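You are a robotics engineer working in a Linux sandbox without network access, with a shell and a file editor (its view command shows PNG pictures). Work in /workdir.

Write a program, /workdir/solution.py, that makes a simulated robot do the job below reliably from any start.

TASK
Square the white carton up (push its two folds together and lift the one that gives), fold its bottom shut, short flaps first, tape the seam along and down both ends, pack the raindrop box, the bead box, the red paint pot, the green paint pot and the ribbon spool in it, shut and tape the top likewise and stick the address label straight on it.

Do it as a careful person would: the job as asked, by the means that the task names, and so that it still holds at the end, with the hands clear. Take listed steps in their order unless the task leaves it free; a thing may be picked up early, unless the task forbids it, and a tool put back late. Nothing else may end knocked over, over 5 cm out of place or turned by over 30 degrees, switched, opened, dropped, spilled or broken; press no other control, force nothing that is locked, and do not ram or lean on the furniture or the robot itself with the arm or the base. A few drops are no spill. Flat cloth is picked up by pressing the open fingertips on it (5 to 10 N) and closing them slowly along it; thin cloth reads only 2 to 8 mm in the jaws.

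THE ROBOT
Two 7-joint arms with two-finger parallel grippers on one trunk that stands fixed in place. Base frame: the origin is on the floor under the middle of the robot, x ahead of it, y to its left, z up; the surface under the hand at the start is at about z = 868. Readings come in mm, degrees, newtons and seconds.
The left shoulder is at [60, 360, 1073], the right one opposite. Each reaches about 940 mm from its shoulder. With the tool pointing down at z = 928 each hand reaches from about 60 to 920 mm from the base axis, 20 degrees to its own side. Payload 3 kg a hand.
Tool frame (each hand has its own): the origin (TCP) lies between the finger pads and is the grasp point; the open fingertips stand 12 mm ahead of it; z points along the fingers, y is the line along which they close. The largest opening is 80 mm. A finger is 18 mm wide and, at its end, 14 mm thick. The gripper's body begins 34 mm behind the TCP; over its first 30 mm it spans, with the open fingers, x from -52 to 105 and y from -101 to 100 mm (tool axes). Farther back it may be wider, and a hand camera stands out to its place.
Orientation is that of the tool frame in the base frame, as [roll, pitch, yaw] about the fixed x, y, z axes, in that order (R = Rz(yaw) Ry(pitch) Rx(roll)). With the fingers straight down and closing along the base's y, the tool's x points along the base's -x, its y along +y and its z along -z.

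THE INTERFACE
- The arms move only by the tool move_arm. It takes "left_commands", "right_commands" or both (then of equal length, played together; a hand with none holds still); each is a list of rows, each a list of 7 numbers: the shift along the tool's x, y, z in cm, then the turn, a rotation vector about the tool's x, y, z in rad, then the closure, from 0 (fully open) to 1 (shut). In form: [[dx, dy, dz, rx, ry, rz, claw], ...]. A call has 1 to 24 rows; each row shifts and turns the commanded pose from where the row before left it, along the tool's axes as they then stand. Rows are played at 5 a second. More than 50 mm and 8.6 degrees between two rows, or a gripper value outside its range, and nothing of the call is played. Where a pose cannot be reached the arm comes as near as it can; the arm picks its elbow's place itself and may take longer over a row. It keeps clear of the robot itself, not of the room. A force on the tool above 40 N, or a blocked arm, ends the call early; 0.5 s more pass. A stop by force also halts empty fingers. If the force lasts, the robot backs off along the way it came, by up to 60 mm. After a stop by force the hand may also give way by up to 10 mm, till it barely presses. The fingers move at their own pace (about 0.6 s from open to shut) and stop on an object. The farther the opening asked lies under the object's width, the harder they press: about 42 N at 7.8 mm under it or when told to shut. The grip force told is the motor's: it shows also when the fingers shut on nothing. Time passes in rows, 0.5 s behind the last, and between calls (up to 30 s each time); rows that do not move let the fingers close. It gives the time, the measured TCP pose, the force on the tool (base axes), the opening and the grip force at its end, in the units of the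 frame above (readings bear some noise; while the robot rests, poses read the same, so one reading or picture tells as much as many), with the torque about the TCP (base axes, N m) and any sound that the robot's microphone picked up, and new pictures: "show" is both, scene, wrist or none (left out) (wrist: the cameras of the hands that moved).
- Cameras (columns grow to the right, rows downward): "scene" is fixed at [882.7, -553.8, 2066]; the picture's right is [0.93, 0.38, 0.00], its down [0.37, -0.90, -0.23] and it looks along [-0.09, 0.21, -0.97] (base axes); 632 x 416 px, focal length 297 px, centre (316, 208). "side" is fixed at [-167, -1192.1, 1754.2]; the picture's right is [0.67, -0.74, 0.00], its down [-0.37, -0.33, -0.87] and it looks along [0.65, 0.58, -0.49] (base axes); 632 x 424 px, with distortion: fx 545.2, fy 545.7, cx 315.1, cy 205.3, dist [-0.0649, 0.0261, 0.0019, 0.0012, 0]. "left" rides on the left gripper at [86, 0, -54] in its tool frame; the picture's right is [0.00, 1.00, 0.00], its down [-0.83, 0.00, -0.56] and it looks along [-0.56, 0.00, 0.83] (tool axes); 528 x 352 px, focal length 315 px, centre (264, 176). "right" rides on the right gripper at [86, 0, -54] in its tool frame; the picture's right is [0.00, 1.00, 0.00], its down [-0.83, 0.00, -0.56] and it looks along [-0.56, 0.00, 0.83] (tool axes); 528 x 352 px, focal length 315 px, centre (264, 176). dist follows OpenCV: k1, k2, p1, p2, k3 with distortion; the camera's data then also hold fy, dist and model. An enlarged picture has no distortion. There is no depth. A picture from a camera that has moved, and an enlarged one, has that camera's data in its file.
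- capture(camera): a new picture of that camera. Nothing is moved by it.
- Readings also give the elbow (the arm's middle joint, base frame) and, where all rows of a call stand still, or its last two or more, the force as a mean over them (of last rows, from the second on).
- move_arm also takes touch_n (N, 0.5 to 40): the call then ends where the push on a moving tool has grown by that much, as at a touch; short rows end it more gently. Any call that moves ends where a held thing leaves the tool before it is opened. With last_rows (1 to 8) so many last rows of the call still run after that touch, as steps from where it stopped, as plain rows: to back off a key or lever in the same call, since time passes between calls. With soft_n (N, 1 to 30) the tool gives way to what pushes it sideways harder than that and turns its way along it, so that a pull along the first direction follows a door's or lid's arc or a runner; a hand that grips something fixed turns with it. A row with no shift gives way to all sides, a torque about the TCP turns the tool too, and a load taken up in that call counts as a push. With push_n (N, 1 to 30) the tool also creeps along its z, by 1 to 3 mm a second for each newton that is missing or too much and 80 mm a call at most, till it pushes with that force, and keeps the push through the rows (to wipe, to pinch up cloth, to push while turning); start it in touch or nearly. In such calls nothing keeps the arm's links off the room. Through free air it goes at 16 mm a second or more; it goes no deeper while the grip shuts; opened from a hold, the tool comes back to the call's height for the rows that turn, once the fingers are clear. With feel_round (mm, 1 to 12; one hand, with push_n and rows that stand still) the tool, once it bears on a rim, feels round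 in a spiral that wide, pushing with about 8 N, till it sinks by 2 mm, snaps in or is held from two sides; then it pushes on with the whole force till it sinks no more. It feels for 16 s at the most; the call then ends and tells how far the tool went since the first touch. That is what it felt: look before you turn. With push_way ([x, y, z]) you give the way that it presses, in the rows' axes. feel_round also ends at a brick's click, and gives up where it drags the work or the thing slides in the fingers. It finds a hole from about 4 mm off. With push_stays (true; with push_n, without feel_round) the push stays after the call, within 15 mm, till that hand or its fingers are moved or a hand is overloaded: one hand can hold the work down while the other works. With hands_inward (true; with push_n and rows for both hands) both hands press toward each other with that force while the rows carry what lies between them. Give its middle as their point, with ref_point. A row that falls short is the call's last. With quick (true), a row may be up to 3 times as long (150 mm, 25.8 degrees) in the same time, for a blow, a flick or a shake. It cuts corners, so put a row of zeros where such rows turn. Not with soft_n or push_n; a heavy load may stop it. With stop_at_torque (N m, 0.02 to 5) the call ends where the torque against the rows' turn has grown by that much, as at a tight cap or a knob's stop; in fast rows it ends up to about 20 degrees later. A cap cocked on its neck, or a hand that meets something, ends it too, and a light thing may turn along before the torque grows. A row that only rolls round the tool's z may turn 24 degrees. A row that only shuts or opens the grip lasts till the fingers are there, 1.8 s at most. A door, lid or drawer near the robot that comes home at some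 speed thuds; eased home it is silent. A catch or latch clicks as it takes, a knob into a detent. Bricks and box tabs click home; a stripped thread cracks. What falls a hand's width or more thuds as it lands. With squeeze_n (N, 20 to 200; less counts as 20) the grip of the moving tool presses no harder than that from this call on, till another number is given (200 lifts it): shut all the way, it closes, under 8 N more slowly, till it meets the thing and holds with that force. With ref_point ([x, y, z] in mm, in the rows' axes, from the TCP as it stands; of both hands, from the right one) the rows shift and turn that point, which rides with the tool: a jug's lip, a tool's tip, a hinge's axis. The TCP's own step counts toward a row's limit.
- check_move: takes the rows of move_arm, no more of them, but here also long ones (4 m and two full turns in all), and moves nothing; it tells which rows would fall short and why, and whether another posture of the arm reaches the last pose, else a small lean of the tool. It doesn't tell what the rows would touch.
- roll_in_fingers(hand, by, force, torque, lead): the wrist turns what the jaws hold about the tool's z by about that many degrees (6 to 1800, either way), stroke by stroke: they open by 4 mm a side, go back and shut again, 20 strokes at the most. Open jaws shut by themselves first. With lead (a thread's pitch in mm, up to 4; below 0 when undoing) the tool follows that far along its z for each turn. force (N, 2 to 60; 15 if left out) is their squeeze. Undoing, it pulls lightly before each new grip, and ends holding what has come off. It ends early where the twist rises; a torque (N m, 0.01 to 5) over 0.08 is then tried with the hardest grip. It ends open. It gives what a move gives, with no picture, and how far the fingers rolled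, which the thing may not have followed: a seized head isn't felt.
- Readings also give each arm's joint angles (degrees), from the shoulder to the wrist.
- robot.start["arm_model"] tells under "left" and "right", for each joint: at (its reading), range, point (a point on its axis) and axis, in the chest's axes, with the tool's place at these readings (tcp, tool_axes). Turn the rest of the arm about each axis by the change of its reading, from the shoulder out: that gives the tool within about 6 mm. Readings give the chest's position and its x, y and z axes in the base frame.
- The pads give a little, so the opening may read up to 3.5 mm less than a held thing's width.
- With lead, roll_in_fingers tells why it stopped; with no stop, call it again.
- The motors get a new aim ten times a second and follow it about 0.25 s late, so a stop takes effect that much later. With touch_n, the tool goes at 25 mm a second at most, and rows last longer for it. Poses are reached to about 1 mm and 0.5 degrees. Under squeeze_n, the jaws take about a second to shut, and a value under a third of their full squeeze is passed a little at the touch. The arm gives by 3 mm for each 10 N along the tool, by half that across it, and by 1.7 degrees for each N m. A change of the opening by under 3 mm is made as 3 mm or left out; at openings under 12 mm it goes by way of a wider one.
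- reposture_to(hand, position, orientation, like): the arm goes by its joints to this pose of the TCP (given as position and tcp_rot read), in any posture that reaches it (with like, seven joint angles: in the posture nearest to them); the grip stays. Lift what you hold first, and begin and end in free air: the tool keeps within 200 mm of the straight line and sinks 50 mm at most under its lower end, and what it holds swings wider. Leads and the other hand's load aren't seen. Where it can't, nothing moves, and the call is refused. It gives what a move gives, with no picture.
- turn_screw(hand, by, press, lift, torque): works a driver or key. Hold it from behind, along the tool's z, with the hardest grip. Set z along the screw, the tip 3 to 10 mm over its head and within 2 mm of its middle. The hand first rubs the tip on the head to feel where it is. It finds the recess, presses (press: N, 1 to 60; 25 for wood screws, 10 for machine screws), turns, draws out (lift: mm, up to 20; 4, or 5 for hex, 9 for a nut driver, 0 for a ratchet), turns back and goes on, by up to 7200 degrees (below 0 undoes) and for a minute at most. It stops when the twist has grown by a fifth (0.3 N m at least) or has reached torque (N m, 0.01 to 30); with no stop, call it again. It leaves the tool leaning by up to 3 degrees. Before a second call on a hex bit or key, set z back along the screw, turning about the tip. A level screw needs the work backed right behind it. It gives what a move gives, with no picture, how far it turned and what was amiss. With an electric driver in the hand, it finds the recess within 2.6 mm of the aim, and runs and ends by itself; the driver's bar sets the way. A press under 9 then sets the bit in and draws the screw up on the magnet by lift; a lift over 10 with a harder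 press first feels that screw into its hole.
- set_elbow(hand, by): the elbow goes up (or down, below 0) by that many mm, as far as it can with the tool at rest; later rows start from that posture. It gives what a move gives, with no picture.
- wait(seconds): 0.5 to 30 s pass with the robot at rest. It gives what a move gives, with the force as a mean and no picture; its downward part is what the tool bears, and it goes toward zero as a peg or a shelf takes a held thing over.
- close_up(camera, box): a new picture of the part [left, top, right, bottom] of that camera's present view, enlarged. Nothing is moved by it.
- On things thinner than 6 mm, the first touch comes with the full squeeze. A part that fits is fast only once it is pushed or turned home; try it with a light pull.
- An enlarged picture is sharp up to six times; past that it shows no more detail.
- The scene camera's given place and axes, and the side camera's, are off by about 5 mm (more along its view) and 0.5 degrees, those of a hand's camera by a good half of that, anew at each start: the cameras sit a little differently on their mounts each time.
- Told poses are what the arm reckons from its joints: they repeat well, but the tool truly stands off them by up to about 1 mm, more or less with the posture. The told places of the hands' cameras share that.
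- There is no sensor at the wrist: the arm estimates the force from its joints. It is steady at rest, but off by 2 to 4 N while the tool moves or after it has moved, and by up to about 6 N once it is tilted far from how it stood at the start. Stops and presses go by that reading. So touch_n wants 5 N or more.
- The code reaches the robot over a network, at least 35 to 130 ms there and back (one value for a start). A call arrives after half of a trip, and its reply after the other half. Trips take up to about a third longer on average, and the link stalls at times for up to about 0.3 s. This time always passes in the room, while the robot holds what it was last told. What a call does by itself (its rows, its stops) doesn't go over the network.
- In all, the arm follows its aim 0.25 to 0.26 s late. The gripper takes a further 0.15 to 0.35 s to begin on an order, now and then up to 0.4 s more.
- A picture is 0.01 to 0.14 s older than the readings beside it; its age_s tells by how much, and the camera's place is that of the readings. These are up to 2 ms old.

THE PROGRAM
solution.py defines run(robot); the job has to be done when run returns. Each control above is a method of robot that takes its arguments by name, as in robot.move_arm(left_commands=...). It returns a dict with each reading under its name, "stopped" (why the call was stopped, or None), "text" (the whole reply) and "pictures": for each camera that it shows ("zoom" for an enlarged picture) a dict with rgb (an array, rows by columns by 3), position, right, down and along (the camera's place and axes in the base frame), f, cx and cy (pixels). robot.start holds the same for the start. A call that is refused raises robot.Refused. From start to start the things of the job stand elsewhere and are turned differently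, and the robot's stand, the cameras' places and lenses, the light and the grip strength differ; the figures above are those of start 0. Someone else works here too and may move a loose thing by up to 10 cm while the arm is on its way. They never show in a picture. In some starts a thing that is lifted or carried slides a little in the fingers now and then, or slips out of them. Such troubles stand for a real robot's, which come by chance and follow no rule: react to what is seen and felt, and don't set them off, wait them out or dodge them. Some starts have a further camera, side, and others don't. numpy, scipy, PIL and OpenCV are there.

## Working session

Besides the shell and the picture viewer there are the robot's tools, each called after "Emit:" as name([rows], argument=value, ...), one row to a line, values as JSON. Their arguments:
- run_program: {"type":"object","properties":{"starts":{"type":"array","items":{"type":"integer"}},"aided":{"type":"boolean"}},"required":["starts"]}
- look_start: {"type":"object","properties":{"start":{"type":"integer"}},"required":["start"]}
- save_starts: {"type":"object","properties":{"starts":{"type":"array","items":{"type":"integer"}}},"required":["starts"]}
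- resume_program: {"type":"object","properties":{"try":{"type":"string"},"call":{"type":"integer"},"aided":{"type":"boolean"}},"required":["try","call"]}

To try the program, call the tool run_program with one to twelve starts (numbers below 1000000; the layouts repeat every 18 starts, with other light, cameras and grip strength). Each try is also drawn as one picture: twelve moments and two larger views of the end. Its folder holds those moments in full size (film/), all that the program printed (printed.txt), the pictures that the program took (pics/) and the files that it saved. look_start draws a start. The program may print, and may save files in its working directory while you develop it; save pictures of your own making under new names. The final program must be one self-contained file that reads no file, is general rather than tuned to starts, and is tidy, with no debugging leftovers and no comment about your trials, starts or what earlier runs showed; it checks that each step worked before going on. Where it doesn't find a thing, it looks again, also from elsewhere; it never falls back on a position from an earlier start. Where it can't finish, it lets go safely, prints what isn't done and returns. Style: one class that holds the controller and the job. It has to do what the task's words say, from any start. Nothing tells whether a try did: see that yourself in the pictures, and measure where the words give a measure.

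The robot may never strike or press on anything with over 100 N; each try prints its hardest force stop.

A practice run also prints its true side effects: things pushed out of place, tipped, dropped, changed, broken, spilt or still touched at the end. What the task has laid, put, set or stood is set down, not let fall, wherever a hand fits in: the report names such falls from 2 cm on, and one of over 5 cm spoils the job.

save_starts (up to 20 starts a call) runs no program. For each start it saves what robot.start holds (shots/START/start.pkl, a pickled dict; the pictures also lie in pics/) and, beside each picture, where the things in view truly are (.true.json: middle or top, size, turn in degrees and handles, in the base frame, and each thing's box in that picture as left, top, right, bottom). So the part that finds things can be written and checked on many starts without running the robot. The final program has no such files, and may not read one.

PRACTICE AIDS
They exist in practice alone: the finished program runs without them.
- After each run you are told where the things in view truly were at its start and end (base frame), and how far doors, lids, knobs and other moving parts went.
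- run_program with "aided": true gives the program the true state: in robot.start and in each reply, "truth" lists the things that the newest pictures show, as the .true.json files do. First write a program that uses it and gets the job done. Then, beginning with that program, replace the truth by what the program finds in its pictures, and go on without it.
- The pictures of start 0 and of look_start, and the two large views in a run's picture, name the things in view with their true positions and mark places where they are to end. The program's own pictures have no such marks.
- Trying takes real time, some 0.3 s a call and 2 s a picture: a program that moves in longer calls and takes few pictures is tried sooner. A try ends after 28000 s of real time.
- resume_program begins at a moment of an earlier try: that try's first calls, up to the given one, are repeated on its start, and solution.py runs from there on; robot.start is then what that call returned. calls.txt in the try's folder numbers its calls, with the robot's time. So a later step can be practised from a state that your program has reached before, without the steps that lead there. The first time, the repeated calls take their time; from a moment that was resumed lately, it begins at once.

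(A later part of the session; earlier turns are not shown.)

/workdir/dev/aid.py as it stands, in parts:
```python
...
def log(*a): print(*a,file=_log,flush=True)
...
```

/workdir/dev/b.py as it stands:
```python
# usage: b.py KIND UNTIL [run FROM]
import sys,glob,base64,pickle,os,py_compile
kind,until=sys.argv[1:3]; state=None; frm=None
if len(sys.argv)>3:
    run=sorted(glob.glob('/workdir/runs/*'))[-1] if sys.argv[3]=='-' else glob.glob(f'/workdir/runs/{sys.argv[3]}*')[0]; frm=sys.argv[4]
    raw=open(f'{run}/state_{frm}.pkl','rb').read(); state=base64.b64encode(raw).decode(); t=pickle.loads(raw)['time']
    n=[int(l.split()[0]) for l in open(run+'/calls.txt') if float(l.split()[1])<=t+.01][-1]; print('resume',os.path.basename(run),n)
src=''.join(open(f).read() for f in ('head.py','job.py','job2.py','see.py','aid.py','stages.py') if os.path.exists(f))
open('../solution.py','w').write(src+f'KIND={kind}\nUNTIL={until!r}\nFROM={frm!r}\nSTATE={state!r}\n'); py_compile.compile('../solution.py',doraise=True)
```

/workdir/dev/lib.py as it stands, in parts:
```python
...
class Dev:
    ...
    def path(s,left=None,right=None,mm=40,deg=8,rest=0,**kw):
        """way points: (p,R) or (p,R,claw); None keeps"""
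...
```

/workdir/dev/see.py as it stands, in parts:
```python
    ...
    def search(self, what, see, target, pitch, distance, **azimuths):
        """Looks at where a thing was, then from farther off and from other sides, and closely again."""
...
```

View /workdir/pics/s.png

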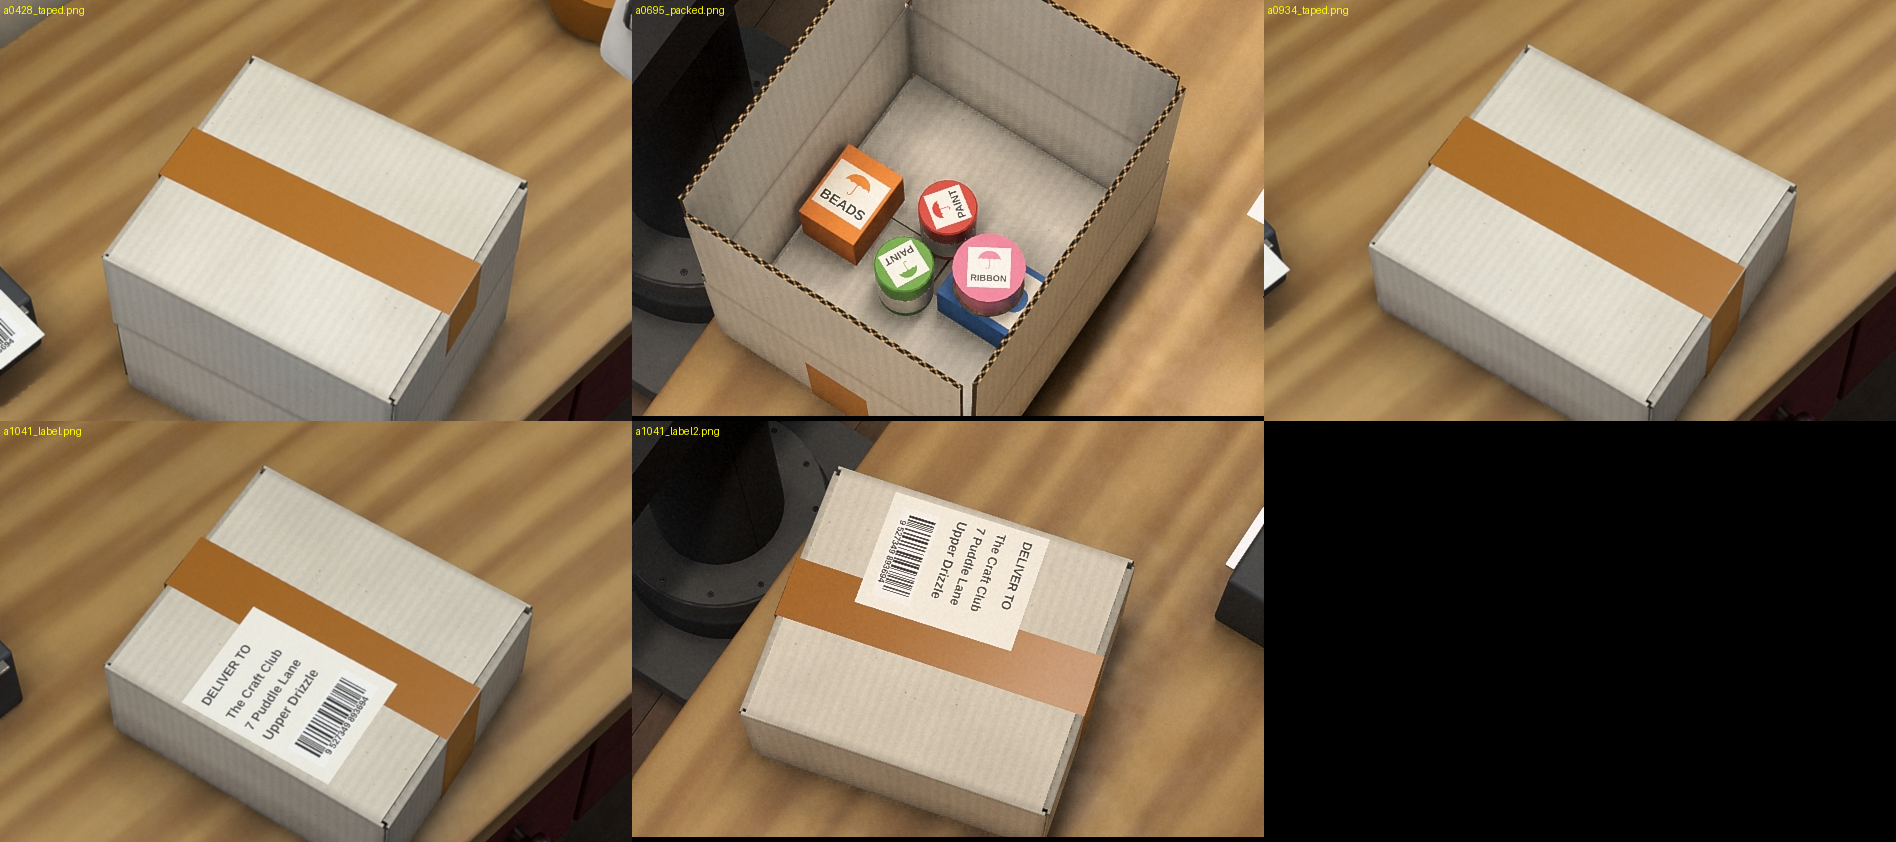

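Emit:
run_program(starts=[0,1,4,5,17], aided=true)

```text
start 0: the program ran to its end; ended at 357 s after 215 calls; force stops 0; side effects: none; picture: runs/063_start0/film.png
truly, at the start (base frame, mm): white carton middle [710.0, -180.0, 870.0], turned -90.0 degrees; raindrop box middle [727.0, -8.0, 884.0], turned -114.0 degrees; white carton inside top [670.0, -180.0, 971.0], turned -90.0 degrees; bead box middle [681.0, 227.0, 885.0], turned -100.0 degrees; red paint pot middle [606.0, 247.0, 890.0], turned -168.0 degrees; green paint pot middle [767.0, 183.0, 890.0], turned 91.0 degrees; ribbon spool middle [631.0, -23.0, 881.0], turned -124.0 degrees; address label middle [858.0, 50.0, 943.0], turned -90.0 degrees; white carton left bottom flap middle [618.0, -165.0, 877.0], turned to 0.0 degrees (shut 90.0, open 0.0); white carton front bottom flap middle [614.0, -180.0, 870.0], turned to 0.0 degrees (shut 90.0, open 0.0); white carton left wall middle [710.0, -165.0, 877.0], turned to 2.0 degrees (shut 90.0, open 0.0); white carton back bottom flap middle [614.0, -380.0, 881.0], turned to 0.0 degrees (shut 90.0, open 0.0); white carton right bottom flap middle [617.0, -395.0, 873.0], turned to -0.0 degrees (shut 90.0, open 0.0); white carton back wall middle [710.0, -380.0, 881.0], turned to 178.0 degrees (shut 90.0, open 0.0); white carton left top flap middle [802.0, -165.0, 877.0], turned to 0.0 degrees (shut 90.0, open 0.0); white carton right wall middle [710.0, -395.0, 873.0], turned to 2.0 degrees (shut 90.0, open 0.0)
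truly, at the end (base frame, mm): white carton middle [671.0, -9.0, 1014.0], turned -180.0 degrees; raindrop box middle [802.0, 285.0, 884.0], turned -90.0 degrees; white carton inside top [672.0, -111.0, 1054.0], turned -180.0 degrees; bead box middle [681.0, 227.0, 885.0], turned -100.0 degrees; red paint pot middle [606.0, 247.0, 890.0], turned -168.0 degrees; green paint pot middle [767.0, 183.0, 890.0], turned 91.0 degrees; ribbon spool middle [576.0, 174.0, 881.0], turned 146.0 degrees; address label middle [858.0, 50.0, 943.0], turned -90.0 degrees; white carton left bottom flap middle [785.0, -111.0, 1107.0], turned to 0.2 degrees (shut 90.0, open 0.0); white carton front bottom flap middle [671.0, 5.0, 1109.0], turned to -15.6 degrees (shut 90.0, open 0.0); white carton left wall middle [785.0, -111.0, 1014.0], turned to 87.9 degrees (shut 90.0, open 0.0); white carton back bottom flap middle [665.0, -226.0, 1109.0], turned to -15.6 degrees (shut 90.0, open 0.0); white carton right bottom flap middle [592.0, -112.0, 1086.0], turned to 53.7 degrees (shut 90.0, open 0.0); white carton back wall middle [665.0, -212.0, 1014.0], turned to 92.1 degrees (shut 90.0, open 0.0); white carton left top flap middle [784.0, -111.0, 922.0], turned to 1.0 degrees (shut 90.0, open 0.0); white carton right wall middle [551.0, -111.0, 1014.0], turned to 87.9 degrees (shut 90.0, open 0.0)
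truly, parts that move: white carton left bottom flap turns from 90 (shut) to 0 (open) degrees: 0 at the start, 0 to 0.3 on the way, 0.2 at the end; white carton front bottom flap turns from 90 (shut) to 0 (open) degrees: 0 at the start, -22.7 to 0.1 on the way, -15.6 at the end; white carton left wall turns from 90 (shut) to 0 (open) degrees: 2 at the start, 2 to 90.1 on the way, 87.9 at the end; white carton back bottom flap turns from 90 (shut) to 0 (open) degrees: 0 at the start, -23.5 to 0 on the way, -15.6 at the end; white carton right bottom flap turns from 90 (shut) to 0 (open) degrees: -0 at the start, -0.8 to 105.9 on the way, 53.7 at the end; white carton back wall turns from 90 (shut) to 0 (open) degrees: 178 at the start, 86.1 to 178 on the way, 92.1 at the end; white carton left top flap turns from 90 (shut) to 0 (open) degrees: 0 at the start, 0 to 1 on the way, 1 at the end; white carton right wall turns from 90 (shut) to 0 (open) degrees: 2 at the start, 2 to 93.9 on the way, 87.9 at the end
STUCK shut a place is out of reach

start 1: the program ran to its end; ended at 98 s after 64 calls; force stops 0; side effects: none; picture: runs/063_start1/film.png
truly, at the start (base frame, mm): white carton middle [610.0, -237.0, 870.0], turned -89.0 degrees; raindrop box middle [635.0, 225.0, 884.0], turned -89.0 degrees; white carton inside top [571.0, -238.0, 971.0], turned -89.0 degrees; bead box middle [565.0, 88.0, 885.0], turned 86.0 degrees; red paint pot middle [813.0, -143.0, 890.0], turned -177.0 degrees; green paint pot middle [663.0, 37.0, 890.0], turned 67.0 degrees; ribbon spool middle [628.0, -52.0, 881.0], turned -79.0 degrees; address label middle [765.0, 21.0, 943.0], turned -98.0 degrees; white carton back wall middle [615.0, -437.0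, 881.0], turned to 178.0 degrees (shut 90.0, open 0.0); white carton left wall middle [610.0, -222.0, 877.0], turned to 2.0 degrees (shut 90.0, open 0.0); white carton back top flap middle [711.0, -435.0, 881.0], turned to 0.0 degrees (shut 90.0, open 0.0); white carton back bottom flap middle [518.0, -439.0, 881.0], turned to 0.0 degrees (shut 90.0, open 0.0); white carton left top flap middle [702.0, -220.0, 877.0], turned to 0.0 degrees (shut 90.0, open 0.0); white carton left bottom flap middle [518.0, -224.0, 877.0], turned to 0.0 degrees (shut 90.0, open 0.0); white carton front top flap middle [707.0, -235.0, 870.0], turned to 0.0 degrees (shut 90.0, open 0.0); white carton front bottom flap middle [514.0, -239.0, 870.0], turned to 0.0 degrees (shut 90.0, open 0.0)
truly, at the end (base frame, mm): white carton middle [533.0, -154.0, 870.0], turned -91.0 degrees; raindrop box middle [635.0, 225.0, 884.0], turned -89.0 degrees; white carton inside top [494.0, -153.0, 971.0], turned -91.0 degrees; bead box middle [565.0, 88.0, 885.0], turned 86.0 degrees; red paint pot middle [654.0, 138.0, 890.0], turned 133.0 degrees; green paint pot middle [663.0, 37.0, 890.0], turned 67.0 degrees; ribbon spool middle [476.0, 190.0, 881.0], turned -99.0 degrees; address label middle [765.0, 21.0, 943.0], turned -98.0 degrees; white carton back wall middle [530.0, -354.0, 881.0], turned to 178.0 degrees (shut 90.0, open 0.0); white carton left wall middle [534.0, -139.0, 877.0], turned to 2.0 degrees (shut 90.0, open 0.0); white carton right wall middle [530.0, -369.0, 873.0], turned to 2.0 degrees (shut 90.0, open 0.0); white carton front bottom flap middle [437.0, -152.0, 870.0], turned to 0.0 degrees (shut 90.0, open 0.0); white carton back bottom flap middle [434.0, -352.0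, 881.0], turned to 0.0 degrees (shut 90.0, open 0.0); white carton left bottom flap middle [441.0, -137.0, 877.0], turned to 0.0 degrees (shut 90.0, open 0.0); white carton front top flap middle [630.0, -156.0, 870.0], turned to 0.1 degrees (shut 90.0, open 0.0); white carton back top flap middle [626.0, -356.0, 881.0], turned to 0.0 degrees (shut 90.0, open 0.0)
truly, parts that move: white carton back wall turns from 90 (shut) to 0 (open) degrees: 178 at the start, 178 to 178 on the way, 178 at the end; white carton left wall turns from 90 (shut) to 0 (open) degrees: 2 at the start, 2 to 2 on the way, 2 at the end; white carton back top flap turns from 90 (shut) to 0 (open) degrees: 0 at the start, 0 to 0 on the way, 0 at the end; white carton back bottom flap turns from 90 (shut) to 0 (open) degrees: 0 at the start, 0 to 0 on the way, 0 at the end; white carton left top flap turns from 90 (shut) to 0 (open) degrees: 0 at the start, 0 to 0 on the way, 0 at the end; white carton left bottom flap turns from 90 (shut) to 0 (open) degrees: 0 at the start, 0 to 0 on the way, 0 at the end; white carton front top flap turns from 90 (shut) to 0 (open) degrees: 0 at the start, 0 to 0.1 on the way, 0.1 at the end; white carton front bottom flap turns from 90 (shut) to 0 (open) degrees: 0 at the start, 0 to 0 on the way, 0 at the end
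STUCK slide a place is out of reach

start 4: the program ran to its end; ended at 538 s after 311 calls; force stops 0; side effects: none; picture: runs/063_start4/film.png
truly, at the start (base frame, mm): white carton middle [543.0, -219.0, 870.0], turned -70.0 degrees; raindrop box middle [488.0, 1.0, 884.0], turned 112.0 degrees; white carton inside top [506.0, -233.0, 971.0], turned -70.0 degrees; bead box middle [730.0, 78.0, 885.0], turned -44.0 degrees; red paint pot middle [597.0, -11.0, 890.0], turned 131.0 degrees; green paint pot middle [773.0, -175.0, 890.0], turned -84.0 degrees; ribbon spool middle [619.0, 100.0, 881.0], turned -98.0 degrees; address label middle [754.0, -50.0, 943.0], turned -90.0 degrees; white carton left bottom flap middle [452.0, -238.0, 877.0], turned to 0.0 degrees (shut 90.0, open 0.0); white carton front bottom flap middle [453.0, -253.0, 870.0], turned to 0.0 degrees (shut 90.0, open 0.0); white carton left wall middle [538.0, -205.0, 877.0], turned to 2.0 degrees (shut 90.0, open 0.0); white carton back bottom flap middle [523.0, -440.0, 881.0], turned to 0.0 degrees (shut 90.0, open 0.0); white carton right bottom flap middle [532.0, -453.0, 873.0], turned to -0.0 degrees (shut 90.0, open 0.0); white carton back wall middle [613.0, -407.0, 881.0], turned to 178.0 degrees (shut 90.0, open 0.0); white carton left top flap middle [625.0, -173.0, 877.0], turned to 0.0 degrees (shut 90.0, open 0.0); white carton front top flap middle [634.0, -186.0, 870.0], turned to 0.0 degrees (shut 90.0, open 0.0)
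truly, at the end (base frame, mm): white carton middle [432.0, -169.0, 915.0], turned 89.0 degrees; raindrop box middle [477.0, 156.0, 884.0], turned 90.0 degrees; white carton inside top [533.0, -170.0, 876.0], turned 89.0 degrees; bead box middle [730.0, 78.0, 885.0], turned -44.0 degrees; red paint pot middle [591.0, 188.0, 890.0], turned 131.0 degrees; green paint pot middle [480.0, 61.0, 890.0], turned -14.0 degrees; ribbon spool middle [619.0, 100.0, 881.0], turned -98.0 degrees; address label middle [754.0, -50.0, 943.0], turned -90.0 degrees; white carton front top flap middle [431.0, -169.0, 1012.0], turned to -0.0 degrees (shut 90.0, open 0.0); white carton back top flap middle [635.0, -171.0, 1012.0], turned to -0.3 degrees (shut 90.0, open 0.0); white carton right top flap middle [534.0, -53.0, 1008.0], turned to 0.0 degrees (shut 90.0, open 0.0); white carton left top flap middle [532.0, -287.0, 1008.0], turned to -0.0 degrees (shut 90.0, open 0.0); white carton back wall middle [635.0, -171.0, 916.0], turned to 90.2 degrees (shut 90.0, open 0.0); white carton right wall middle [535.0, -53.0, 916.0], turned to 89.8 degrees (shut 90.0, open 0.0); white carton front bottom flap middle [482.0, -170.0, 870.0], turned to 90.0 degrees (shut 90.0, open 0.0); white carton left wall middle [532.0, -287.0, 916.0], turned to 89.8 degrees (shut 90.0, open 0.0)
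truly, parts that move: white carton left bottom flap turns from 90 (shut) to 0 (open) degrees: 0 at the start, 0 to 106.4 on the way, 89.8 at the end; white carton front bottom flap turns from 90 (shut) to 0 (open) degrees: 0 at the start, -23.7 to 90.2 on the way, 90 at the end; white carton left wall turns from 90 (shut) to 0 (open) degrees: 2 at the start, 2 to 105.1 on the way, 89.8 at the end; white carton back bottom flap turns from 90 (shut) to 0 (open) degrees: 0 at the start, -23.7 to 90.2 on the way, 89.8 at the end; white carton right bottom flap turns from 90 (shut) to 0 (open) degrees: -0 at the start, -0 to 106.3 on the way, 89.8 at the end; white carton back wall turns from 90 (shut) to 0 (open) degrees: 178 at the start, 74.9 to 178 on the way, 90.2 at the end; white carton left top flap turns from 90 (shut) to 0 (open) degrees: 0 at the start, 0 to 0 on the way, -0 at the end; white carton front top flap turns from 90 (shut) to 0 (open) degrees: 0 at the start, -1.2 to 5.2 on the way, -0 at the end
STUCK aside a place is out of reach

start 5: the program ran to its end; ended at 99 s after 65 calls; force stops 0; side effects: none; picture: runs/063_start5/film.png
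truly, at the start (base frame, mm): white carton middle [557.0, -238.0, 870.0], turned -89.0 degrees; raindrop box middle [563.0, -57.0, 884.0], turned 42.0 degrees; white carton inside top [518.0, -239.0, 971.0], turned -89.0 degrees; bead box middle [551.0, 173.0, 885.0], turned 36.0 degrees; red paint pot middle [422.0, -64.0, 890.0], turned -17.0 degrees; green paint pot middle [499.0, 43.0, 890.0], turned 160.0 degrees; ribbon spool middle [631.0, 45.0, 881.0], turned 176.0 degrees; address label middle [730.0, 12.0, 943.0], turned -106.0 degrees; label feeder middle [752.0, 5.0, 905.0], turned -106.0 degrees; white carton back bottom flap middle [466.0, -441.0, 881.0], turned to 0.0 degrees (shut 90.0, open 0.0); white carton back wall middle [563.0, -438.0, 881.0], turned to 178.0 degrees (shut 90.0, open 0.0); white carton right bottom flap middle [471.0, -456.0, 873.0], turned to -0.0 degrees (shut 90.0, open 0.0); white carton back top flap middle [659.0, -436.0, 881.0], turned to 0.0 degrees (shut 90.0, open 0.0); white carton left bottom flap middle [465.0, -226.0, 877.0], turned to 0.0 degrees (shut 90.0, open 0.0); white carton front bottom flap middle [461.0, -241.0, 870.0], turned to 0.0 degrees (shut 90.0, open 0.0); white carton left wall middle [557.0, -223.0, 877.0], turned to 2.0 degrees (shut 90.0, open 0.0)
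truly, at the end (base frame, mm): white carton middle [480.0, -155.0, 870.0], turned -92.0 degrees; raindrop box middle [427.0, 157.0, 884.0], turned 90.0 degrees; white carton inside top [441.0, -154.0, 971.0], turned -92.0 degrees; bead box middle [551.0, 173.0, 885.0], turned 36.0 degrees; red paint pot middle [650.0, 137.0, 890.0], turned -107.0 degrees; green paint pot middle [499.0, 43.0, 890.0], turned 160.0 degrees; ribbon spool middle [631.0, 45.0, 881.0], turned 176.0 degrees; address label middle [730.0, 12.0, 943.0], turned -106.0 degrees; white carton back wall middle [474.0, -355.0, 881.0], turned to 178.0 degrees (shut 90.0, open 0.0); white carton left wall middle [481.0, -140.0, 877.0], turned to 2.0 degrees (shut 90.0, open 0.0); white carton right wall middle [474.0, -370.0, 873.0], turned to 2.0 degrees (shut 90.0, open 0.0); white carton back bottom flap middle [378.0, -352.0, 881.0], turned to 0.0 degrees (shut 90.0, open 0.0); white carton front bottom flap middle [384.0, -152.0, 870.0], turned to 0.1 degrees (shut 90.0, open 0.0); white carton left bottom flap middle [388.0, -137.0, 877.0], turned to 0.0 degrees (shut 90.0, open 0.0); white carton back top flap middle [571.0, -358.0, 881.0], turned to 0.0 degrees (shut 90.0, open 0.0); white carton right bottom flap middle [382.0, -367.0, 873.0], turned to 0.0 degrees (shut 90.0, open 0.0)
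truly, parts that move: white carton back bottom flap turns from 90 (shut) to 0 (open) degrees: 0 at the start, 0 to 0 on the way, 0 at the end; white carton back wall turns from 90 (shut) to 0 (open) degrees: 178 at the start, 178 to 178 on the way, 178 at the end; white carton right bottom flap turns from 90 (shut) to 0 (open) degrees: -0 at the start, -0 to -0 on the way, 0 at the end; white carton back top flap turns from 90 (shut) to 0 (open) degrees: 0 at the start, 0 to 0 on the way, 0 at the end; white carton left bottom flap turns from 90 (shut) to 0 (open) degrees: 0 at the start, 0 to 0 on the way, 0 at the end; white carton front bottom flap turns from 90 (shut) to 0 (open) degrees: 0 at the start, 0 to 0.1 on the way, 0.1 at the end; white carton left wall turns from 90 (shut) to 0 (open) degrees: 2 at the start, 2 to 2 on the way, 2 at the end; white carton left top flap turns from 90 (shut) to 0 (open) degrees: 0 at the start, 0 to 0 on the way, 0 at the end
STUCK slide a place is out of reach

start 17: the program ran to its end; ended at 83 s after 68 calls; force stops 0; side effects: none; picture: runs/063_start17/film.png
truly, at the start (base frame, mm): white carton middle [610.0, -80.0, 870.0], turned -90.0 degrees; raindrop box middle [645.0, 97.0, 884.0], turned 3.0 degrees; white carton inside top [570.0, -80.0, 971.0], turned -90.0 degrees; bead box middle [632.0, 287.0, 885.0], turned 33.0 degrees; red paint pot middle [499.0, 150.0, 890.0], turned -123.0 degrees; green paint pot middle [492.0, 313.0, 890.0], turned 19.0 degrees; ribbon spool middle [479.0, 242.0, 881.0], turned -117.0 degrees; address label middle [758.0, 150.0, 943.0], turned -90.0 degrees; white carton left wall middle [610.0, -65.0, 877.0], turned to 2.0 degrees (shut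 90.0, open 0.0); white carton left bottom flap middle [518.0, -65.0, 877.0], turned to 0.0 degrees (shut 90.0, open 0.0); white carton front bottom flap middle [514.0, -80.0, 870.0], turned to 0.0 degrees (shut 90.0, open 0.0); white carton left top flap middle [702.0, -65.0, 877.0], turned to 0.0 degrees (shut 90.0, open 0.0); white carton front top flap middle [706.0, -80.0, 870.0], turned to 0.0 degrees (shut 90.0, open 0.0); white carton back wall middle [610.0, -280.0, 881.0], turned to 178.0 degrees (shut 90.0, open 0.0); white carton back bottom flap middle [514.0, -280.0, 881.0], turned to 0.0 degrees (shut 90.0, open 0.0); white carton right bottom flap middle [518.0, -295.0, 873.0], turned to -0.0 degrees (shut 90.0, open 0.0)
truly, at the end (base frame, mm): raindrop box middle [604.0, 156.0, 884.0], turned 90.0 degrees; white carton inside top [488.0, -42.0, 971.0], turned -91.0 degrees; bead box middle [632.0, 287.0, 885.0], turned 33.0 degrees; red paint pot middle [499.0, 150.0, 890.0], turned -123.0 degrees; green paint pot middle [492.0, 313.0, 890.0], turned 19.0 degrees; ribbon spool middle [479.0, 242.0, 881.0], turned -117.0 degrees; address label middle [758.0, 150.0, 943.0], turned -90.0 degrees; white carton back wall middle [522.0, -243.0, 881.0], turned to 178.0 degrees (shut 90.0, open 0.0); white carton back bottom flap middle [426.0, -240.0, 881.0], turned to 0.0 degrees (shut 90.0, open 0.0); white carton right wall middle [522.0, -258.0, 873.0], turned to 2.0 degrees (shut 90.0, open 0.0); white carton right bottom flap middle [429.0, -256.0, 873.0], turned to -0.0 degrees (shut 90.0, open 0.0); white carton back top flap middle [619.0, -245.0, 881.0], turned to 0.0 degrees (shut 90.0, open 0.0); white carton left wall middle [528.0, -28.0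, 877.0], turned to 2.0 degrees (shut 90.0, open 0.0); white carton front bottom flap middle [431.0, -41.0, 870.0], turned to 0.1 degrees (shut 90.0, open 0.0); white carton left bottom flap middle [435.0, -26.0, 877.0], turned to 0.0 degrees (shut 90.0, open 0.0); white carton right top flap middle [614.0, -260.0, 873.0], turned to -0.0 degrees (shut 90.0, open 0.0)
truly, parts that move: white carton left wall turns from 90 (shut) to 0 (open) degrees: 2 at the start, 2 to 2 on the way, 2 at the end; white carton left bottom flap turns from 90 (shut) to 0 (open) degrees: 0 at the start, 0 to 0 on the way, 0 at the end; white carton front bottom flap turns from 90 (shut) to 0 (open) degrees: 0 at the start, 0 to 0.1 on the way, 0.1 at the end; white carton left top flap turns from 90 (shut) to 0 (open) degrees: 0 at the start, 0 to 0 on the way, 0 at the end; white carton front top flap turns from 90 (shut) to 0 (open) degrees: 0 at the start, 0 to 0 on the way, 0 at the end; white carton back wall turns from 90 (shut) to 0 (open) degrees: 178 at the start, 178 to 178 on the way, 178 at the end; white carton back bottom flap turns from 90 (shut) to 0 (open) degrees: 0 at the start, 0 to 0 on the way, 0 at the end; white carton right bottom flap turns from 90 (shut) to 0 (open) degrees: -0 at the start, -0 to -0 on the way, -0 at the end
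STUCK square a place is out of reach
```

```bash
cd /workdir/dev; cat > T <<'EOF'
#!/usr/bin/env python3
# brief of the last N runs (or of named ones): only large SEE errors, stops, results
import sys,glob,re,os
runs=sorted(glob.glob('/workdir/runs/*')); a=sys.argv[1:]
runs=runs[-int(a[0]):] if len(a[0])<3 else [r for r in runs if os.path.basename(r)[:3] in a]
for r in runs:
    print('##',os.path.basename(r)); stage=''
    for l in open(r+'/log.txt'):
        l=re.sub(r' +',' ',l.rstrip().replace('np.float64','').replace('array','')).replace('[ ','[').split('|')[0]
        if l.startswith('=='): stage=l.split()[1]; continue
        if l.startswith('SEE'):
            m=re.search(r'\d \[([-\d. ]+)\]',l)
            if m:
                e=[abs(float(x)) for x in m.group(1).split()]
                if max(e[:2])<(8 if stage=='plan' else 4) and e[2]<2: continue
            elif 'no truth' in l and 'gun' in l: continue
        elif not re.search('STOP|SHORT|STUCK|^whole False|^label|^NOTE',l) or 'search.look' in l and 'stretched' in l: continue
        print(stage,l[:170])
EOF
chmod +x T; ./T 5
```

```text
## 063_start0
plan SEE bead box 4 [-1.5 -2.6 6.4] (([679.5, 224.4]), -3.6)
plan SEE red paint pot 4 [-8.4 -6.4 -0. ] (([597.6, 240.6]), 0.0)
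plan SEE green paint pot 4 [-8.7 -3.5 -0. ] (([758.3, 179.5]), 0.0)
slide 155 search.look L[602 -114 1237] F[1 0 0] w80 R[607 -258 1020] F[0 0 0] w80 SHORT (row 1: the arm would meet the other arm; short by 8.0 mm and 1.0 degrees) 
slide SEE flat 2 [-8.4 1.5 -2.4] (([617.6, -145.2]), -3.4)
slide SEE flat 2 [-4.3 -2.3 0.7] (([620.7, -146.3]), 0.7)
shut SEE carton 2 [-21. 2.7 -6.2] (([671.4, -100.2]), 0.8)
shut 357 _shut.fold_short_flaps R[775 -103 1191] F[0 0 -1] w0 SHORT (row 7: the arm is stretched; short by 17.0 mm and 0.0 degrees) 
shut STUCK shut a place is out of reach
## 063_start1
plan SEE bead box 4 [2.1 0.3 3. ] (([567.1, 88.3]), -1.0)
clear 66 clear_bench.park R[654 139 1071] F[1 1 -1] w50 q7!-1 SHORT (row 2: joint 7 at its end (1 is at the shoulder); short by 10.0 mm and 0.0 degrees) 
slide 98 slide_flat.drag R[524 -250 938] F[-1 0 0] w80 SHORT (row 2: the arm would meet the other arm; short by 19.0 mm and 0.0 degrees) 
slide STUCK slide a place is out of reach
## 063_start17
plan SEE red paint pot 4 [-8.7 -4.2 0. ] (([490.3, 145.8]), 0.0)
slide 82 search.look L[509 -52 1236] F[0 1 1] w80 R[490 -168 1051] F[3 -1 0] w80 SHORT (row 2: the arm would meet the other arm; short by 12.0 mm and 0.0 degrees) 
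slide SEE flat 2 [-3.2 -4.2 0.6] (([524.8, -46.9]), -0.4)
square 83 square_up L[509 -50 1232] F[-1 0 1] w40 SHORT (row 1: the arm would meet the other arm; short by 35.0 mm and 4.0 degrees) 
square STUCK square a place is out of reach
## 063_start4
plan SEE bead box 4 [2.8 -0.4 -2.3] (([732.8, 77.6]), 43.7)
plan SEE red paint pot 4 [-11.7 0.8 0. ] (([585.3, -10.2]), 0.0)
turn SEE carton 2 [-0.9 5.2 1.3] (([542.8, -224.3]), 89.3)
aside 538 _aside.let_go_flaps L[432 -130 1056] F[0 0 -2] w44 R[636 -211 1068] F[1 0 1] w43 SHORT (row 5: the arm would meet the other arm; short by 12.0 mm and 0.0 degrees) 
aside STUCK aside a place is out of reach
## 063_start5
plan SEE raindrop box 4 [-5.1 3.5 3.7] (([557.9, -53.5]), -44.3)
plan SEE bead box 4 [-3.1 0.9 -3. ] (([547.9, 173.9]), -57.0)
clear 66 clear_bench.park R[649 138 1084] F[1 1 0] w50 q7!0 SHORT (row 3: joint 7 at its end (1 is at the shoulder); short by 36.0 mm and 0.0 degrees) 
slide SEE flat 2 [-6.5 -0.2 1.6] (([551.5, -238.5]), 2.6)
slide 99 slide_flat.drag R[469 -253 935] F[0 0 2] w80 SHORT (row 2: the arm would meet the other arm; short by 22.0 mm and 0.0 degrees) 
slide STUCK slide a place is out of reach
```

```bash
cd /workdir/dev; sed -i "s#glob.glob(f'/workdir/runs/{a\[0\]}\*')\[0\]#glob.glob(f'/workdir/runs/{a[0]}'+('' if '_' in a[0] else '*'))[0]#" G; sed -i "s#glob.glob(f'/workdir/runs/{sys.argv\[3\]}\*')\[0\]#glob.glob(f'/workdir/runs/{sys.argv[3]}'+('' if '_' in sys.argv[3] else '*'))[0]#" b.py; ./G 063_start0 stand | cut -c1-170 | head -40
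```

```text
== stand t=244.8
246 stand_up.carry L[622 -20 1131] F[1 5 -6] w62 R[624 -282 1132] F[0 -8 -4] w62 | C[631 -147 870] y-88 t0 lw88
250 stand_up.carry L[698 25 1132] F[1 5 -4] w62 R[698 -237 1132] F[1 -8 -2] w62 
252 stand_up.carry L[698 26 1022] F[0 6 -4] w62 R[697 -236 1022] F[1 -8 -3] w62 
257 stand_up L[699 26 1022] F[2 5 -5] w62 R[697 -236 1021] F[0 -7 -3] w62 | C[631 -147 870] y-88 t0 lw89
262 stand_up.lower_pinched L[697 80 1049] F[2 -5 -4] w62 R[697 -290 1048] F[-1 1 -3] w62 | C[631 -147 870] y-88 t0 lw88
280 stand_up.park R[380 -480 1230] F[0 0 0] w62 q[-13 -38 -4 131 -2 87 -17] 
== turn t=280.0
283 search.look L[490 76 1273] F[1 -1 0] w80 R[489 -286 1271] F[-1 0 0] w80 
SEE carton 2 [1.1 -1.7 -1. ] (array([646.8, -103.9]), 90.0)
288 _turn.carry_by_flaps L[545 -64 1198] F[0 0 0] w44 | C[544 -104 1014] y-89 t90 lw88
292 _turn.carry_by_flaps R[749 -145 1193] F[-1 0 0] w44 
294 _turn.carry_by_flaps L[545 -64 1138] F[1 0 0] w44 R[748 -144 1134] F[0 1 0] w44 
296 _turn.carry_by_flaps L[546 -64 1139] F[3 -1 0] w3 R[747 -144 1134] F[-2 1 1] w3 | C[548 -61 1014] y-90 t90 lw77
297 _turn.carry_by_flaps L[546 -64 1151] F[4 0 -1] w3 R[748 -144 1146] F[-4 1 -1] w3 | C[547 -61 1026] y-90 t90 lw77
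303 _turn.carry_by_flaps L[660 3 1150] F[0 -3 -1] w3 R[638 -212 1147] F[0 3 -1] w3 | C[663 2 1026] y-164 t90 lw77
304 _turn.carry_by_flaps L[677 -1 1150] F[0 -3 -2] w3 R[621 -210 1147] F[1 3 -1] w3 | C[680 -2 1026] y-173 t90 lw78
310 carry_by_flaps.train_creases L[647 26 1142] F[1 2 -2] w3 R[652 -238 1139] F[0 -2 -1] w3 | C[652 -4 1023] y-174 t90 fb-23 lw78 bb-24
312 carry_by_flaps.train_creases L[678 1 1150] F[0 -1 -2] w3 R[621 -209 1147] F[0 1 0] w3 | C[680 -1 1025] y-173 t89 lw77
313 _turn.carry_by_flaps L[678 -1 1140] F[-1 -2 2] w3 R[622 -210 1135] F[0 2 1] w3 | C[680 -2 1015] y-174 t90 lw78
== shut t=313.2
317 _shut.splay_flaps L[673 41 1196] F[1 0 -2] w44 R[626 -251 1193] F[0 1 0] w44 | C[680 -2 1014] y-173 t90 fb-16 lw78 bb-16
329 _shut.park R[380 -480 1230] F[0 0 0] w44 q[-13 -38 -4 131 -3 87 -17] 
332 search.look L[498 76 1272] F[1 0 -1] w80 R[498 -287 1272] F[0 1 -1] w80 
SEE carton 2 [-21. 2.7 -6.2] (array([671.4, -100.2]), 0.8)
338 fold_short_flaps.park L[380 480 1230] F[0 -1 0] w80 q[-12 -38 -5 131 -3 87 -16] 
342 _shut.fold_short_flaps R[582 -191 1205] F[-1 0 0] w0 
343 _shut.fold_short_flaps R[551 -106 1174] F[0 2 -1] w0 
348 fold_short_flaps.feel R[551 -106 1171] F[0 1 4] w0 
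352 _shut.fold_short_flaps R[650 -105 1048] F[-1 0 3] w0 | C[674 -10 1014] y-180 t90 fb-16 lw88 bb-16 rb106
355 _shut.fold_short_flaps R[623 -105 1192] F[0 0 -1] w0 | C[671 -9 1014] y-180 t90 fb-16 lw88 bb-16 rb54
357 _shut.fold_short_flaps R[775 -103 1191] F[0 0 -1] w0 SHORT (row 7: the arm is stretched; short by 17.0 mm and 0.0 degrees) 
STUCK shut a place is out of reach
```

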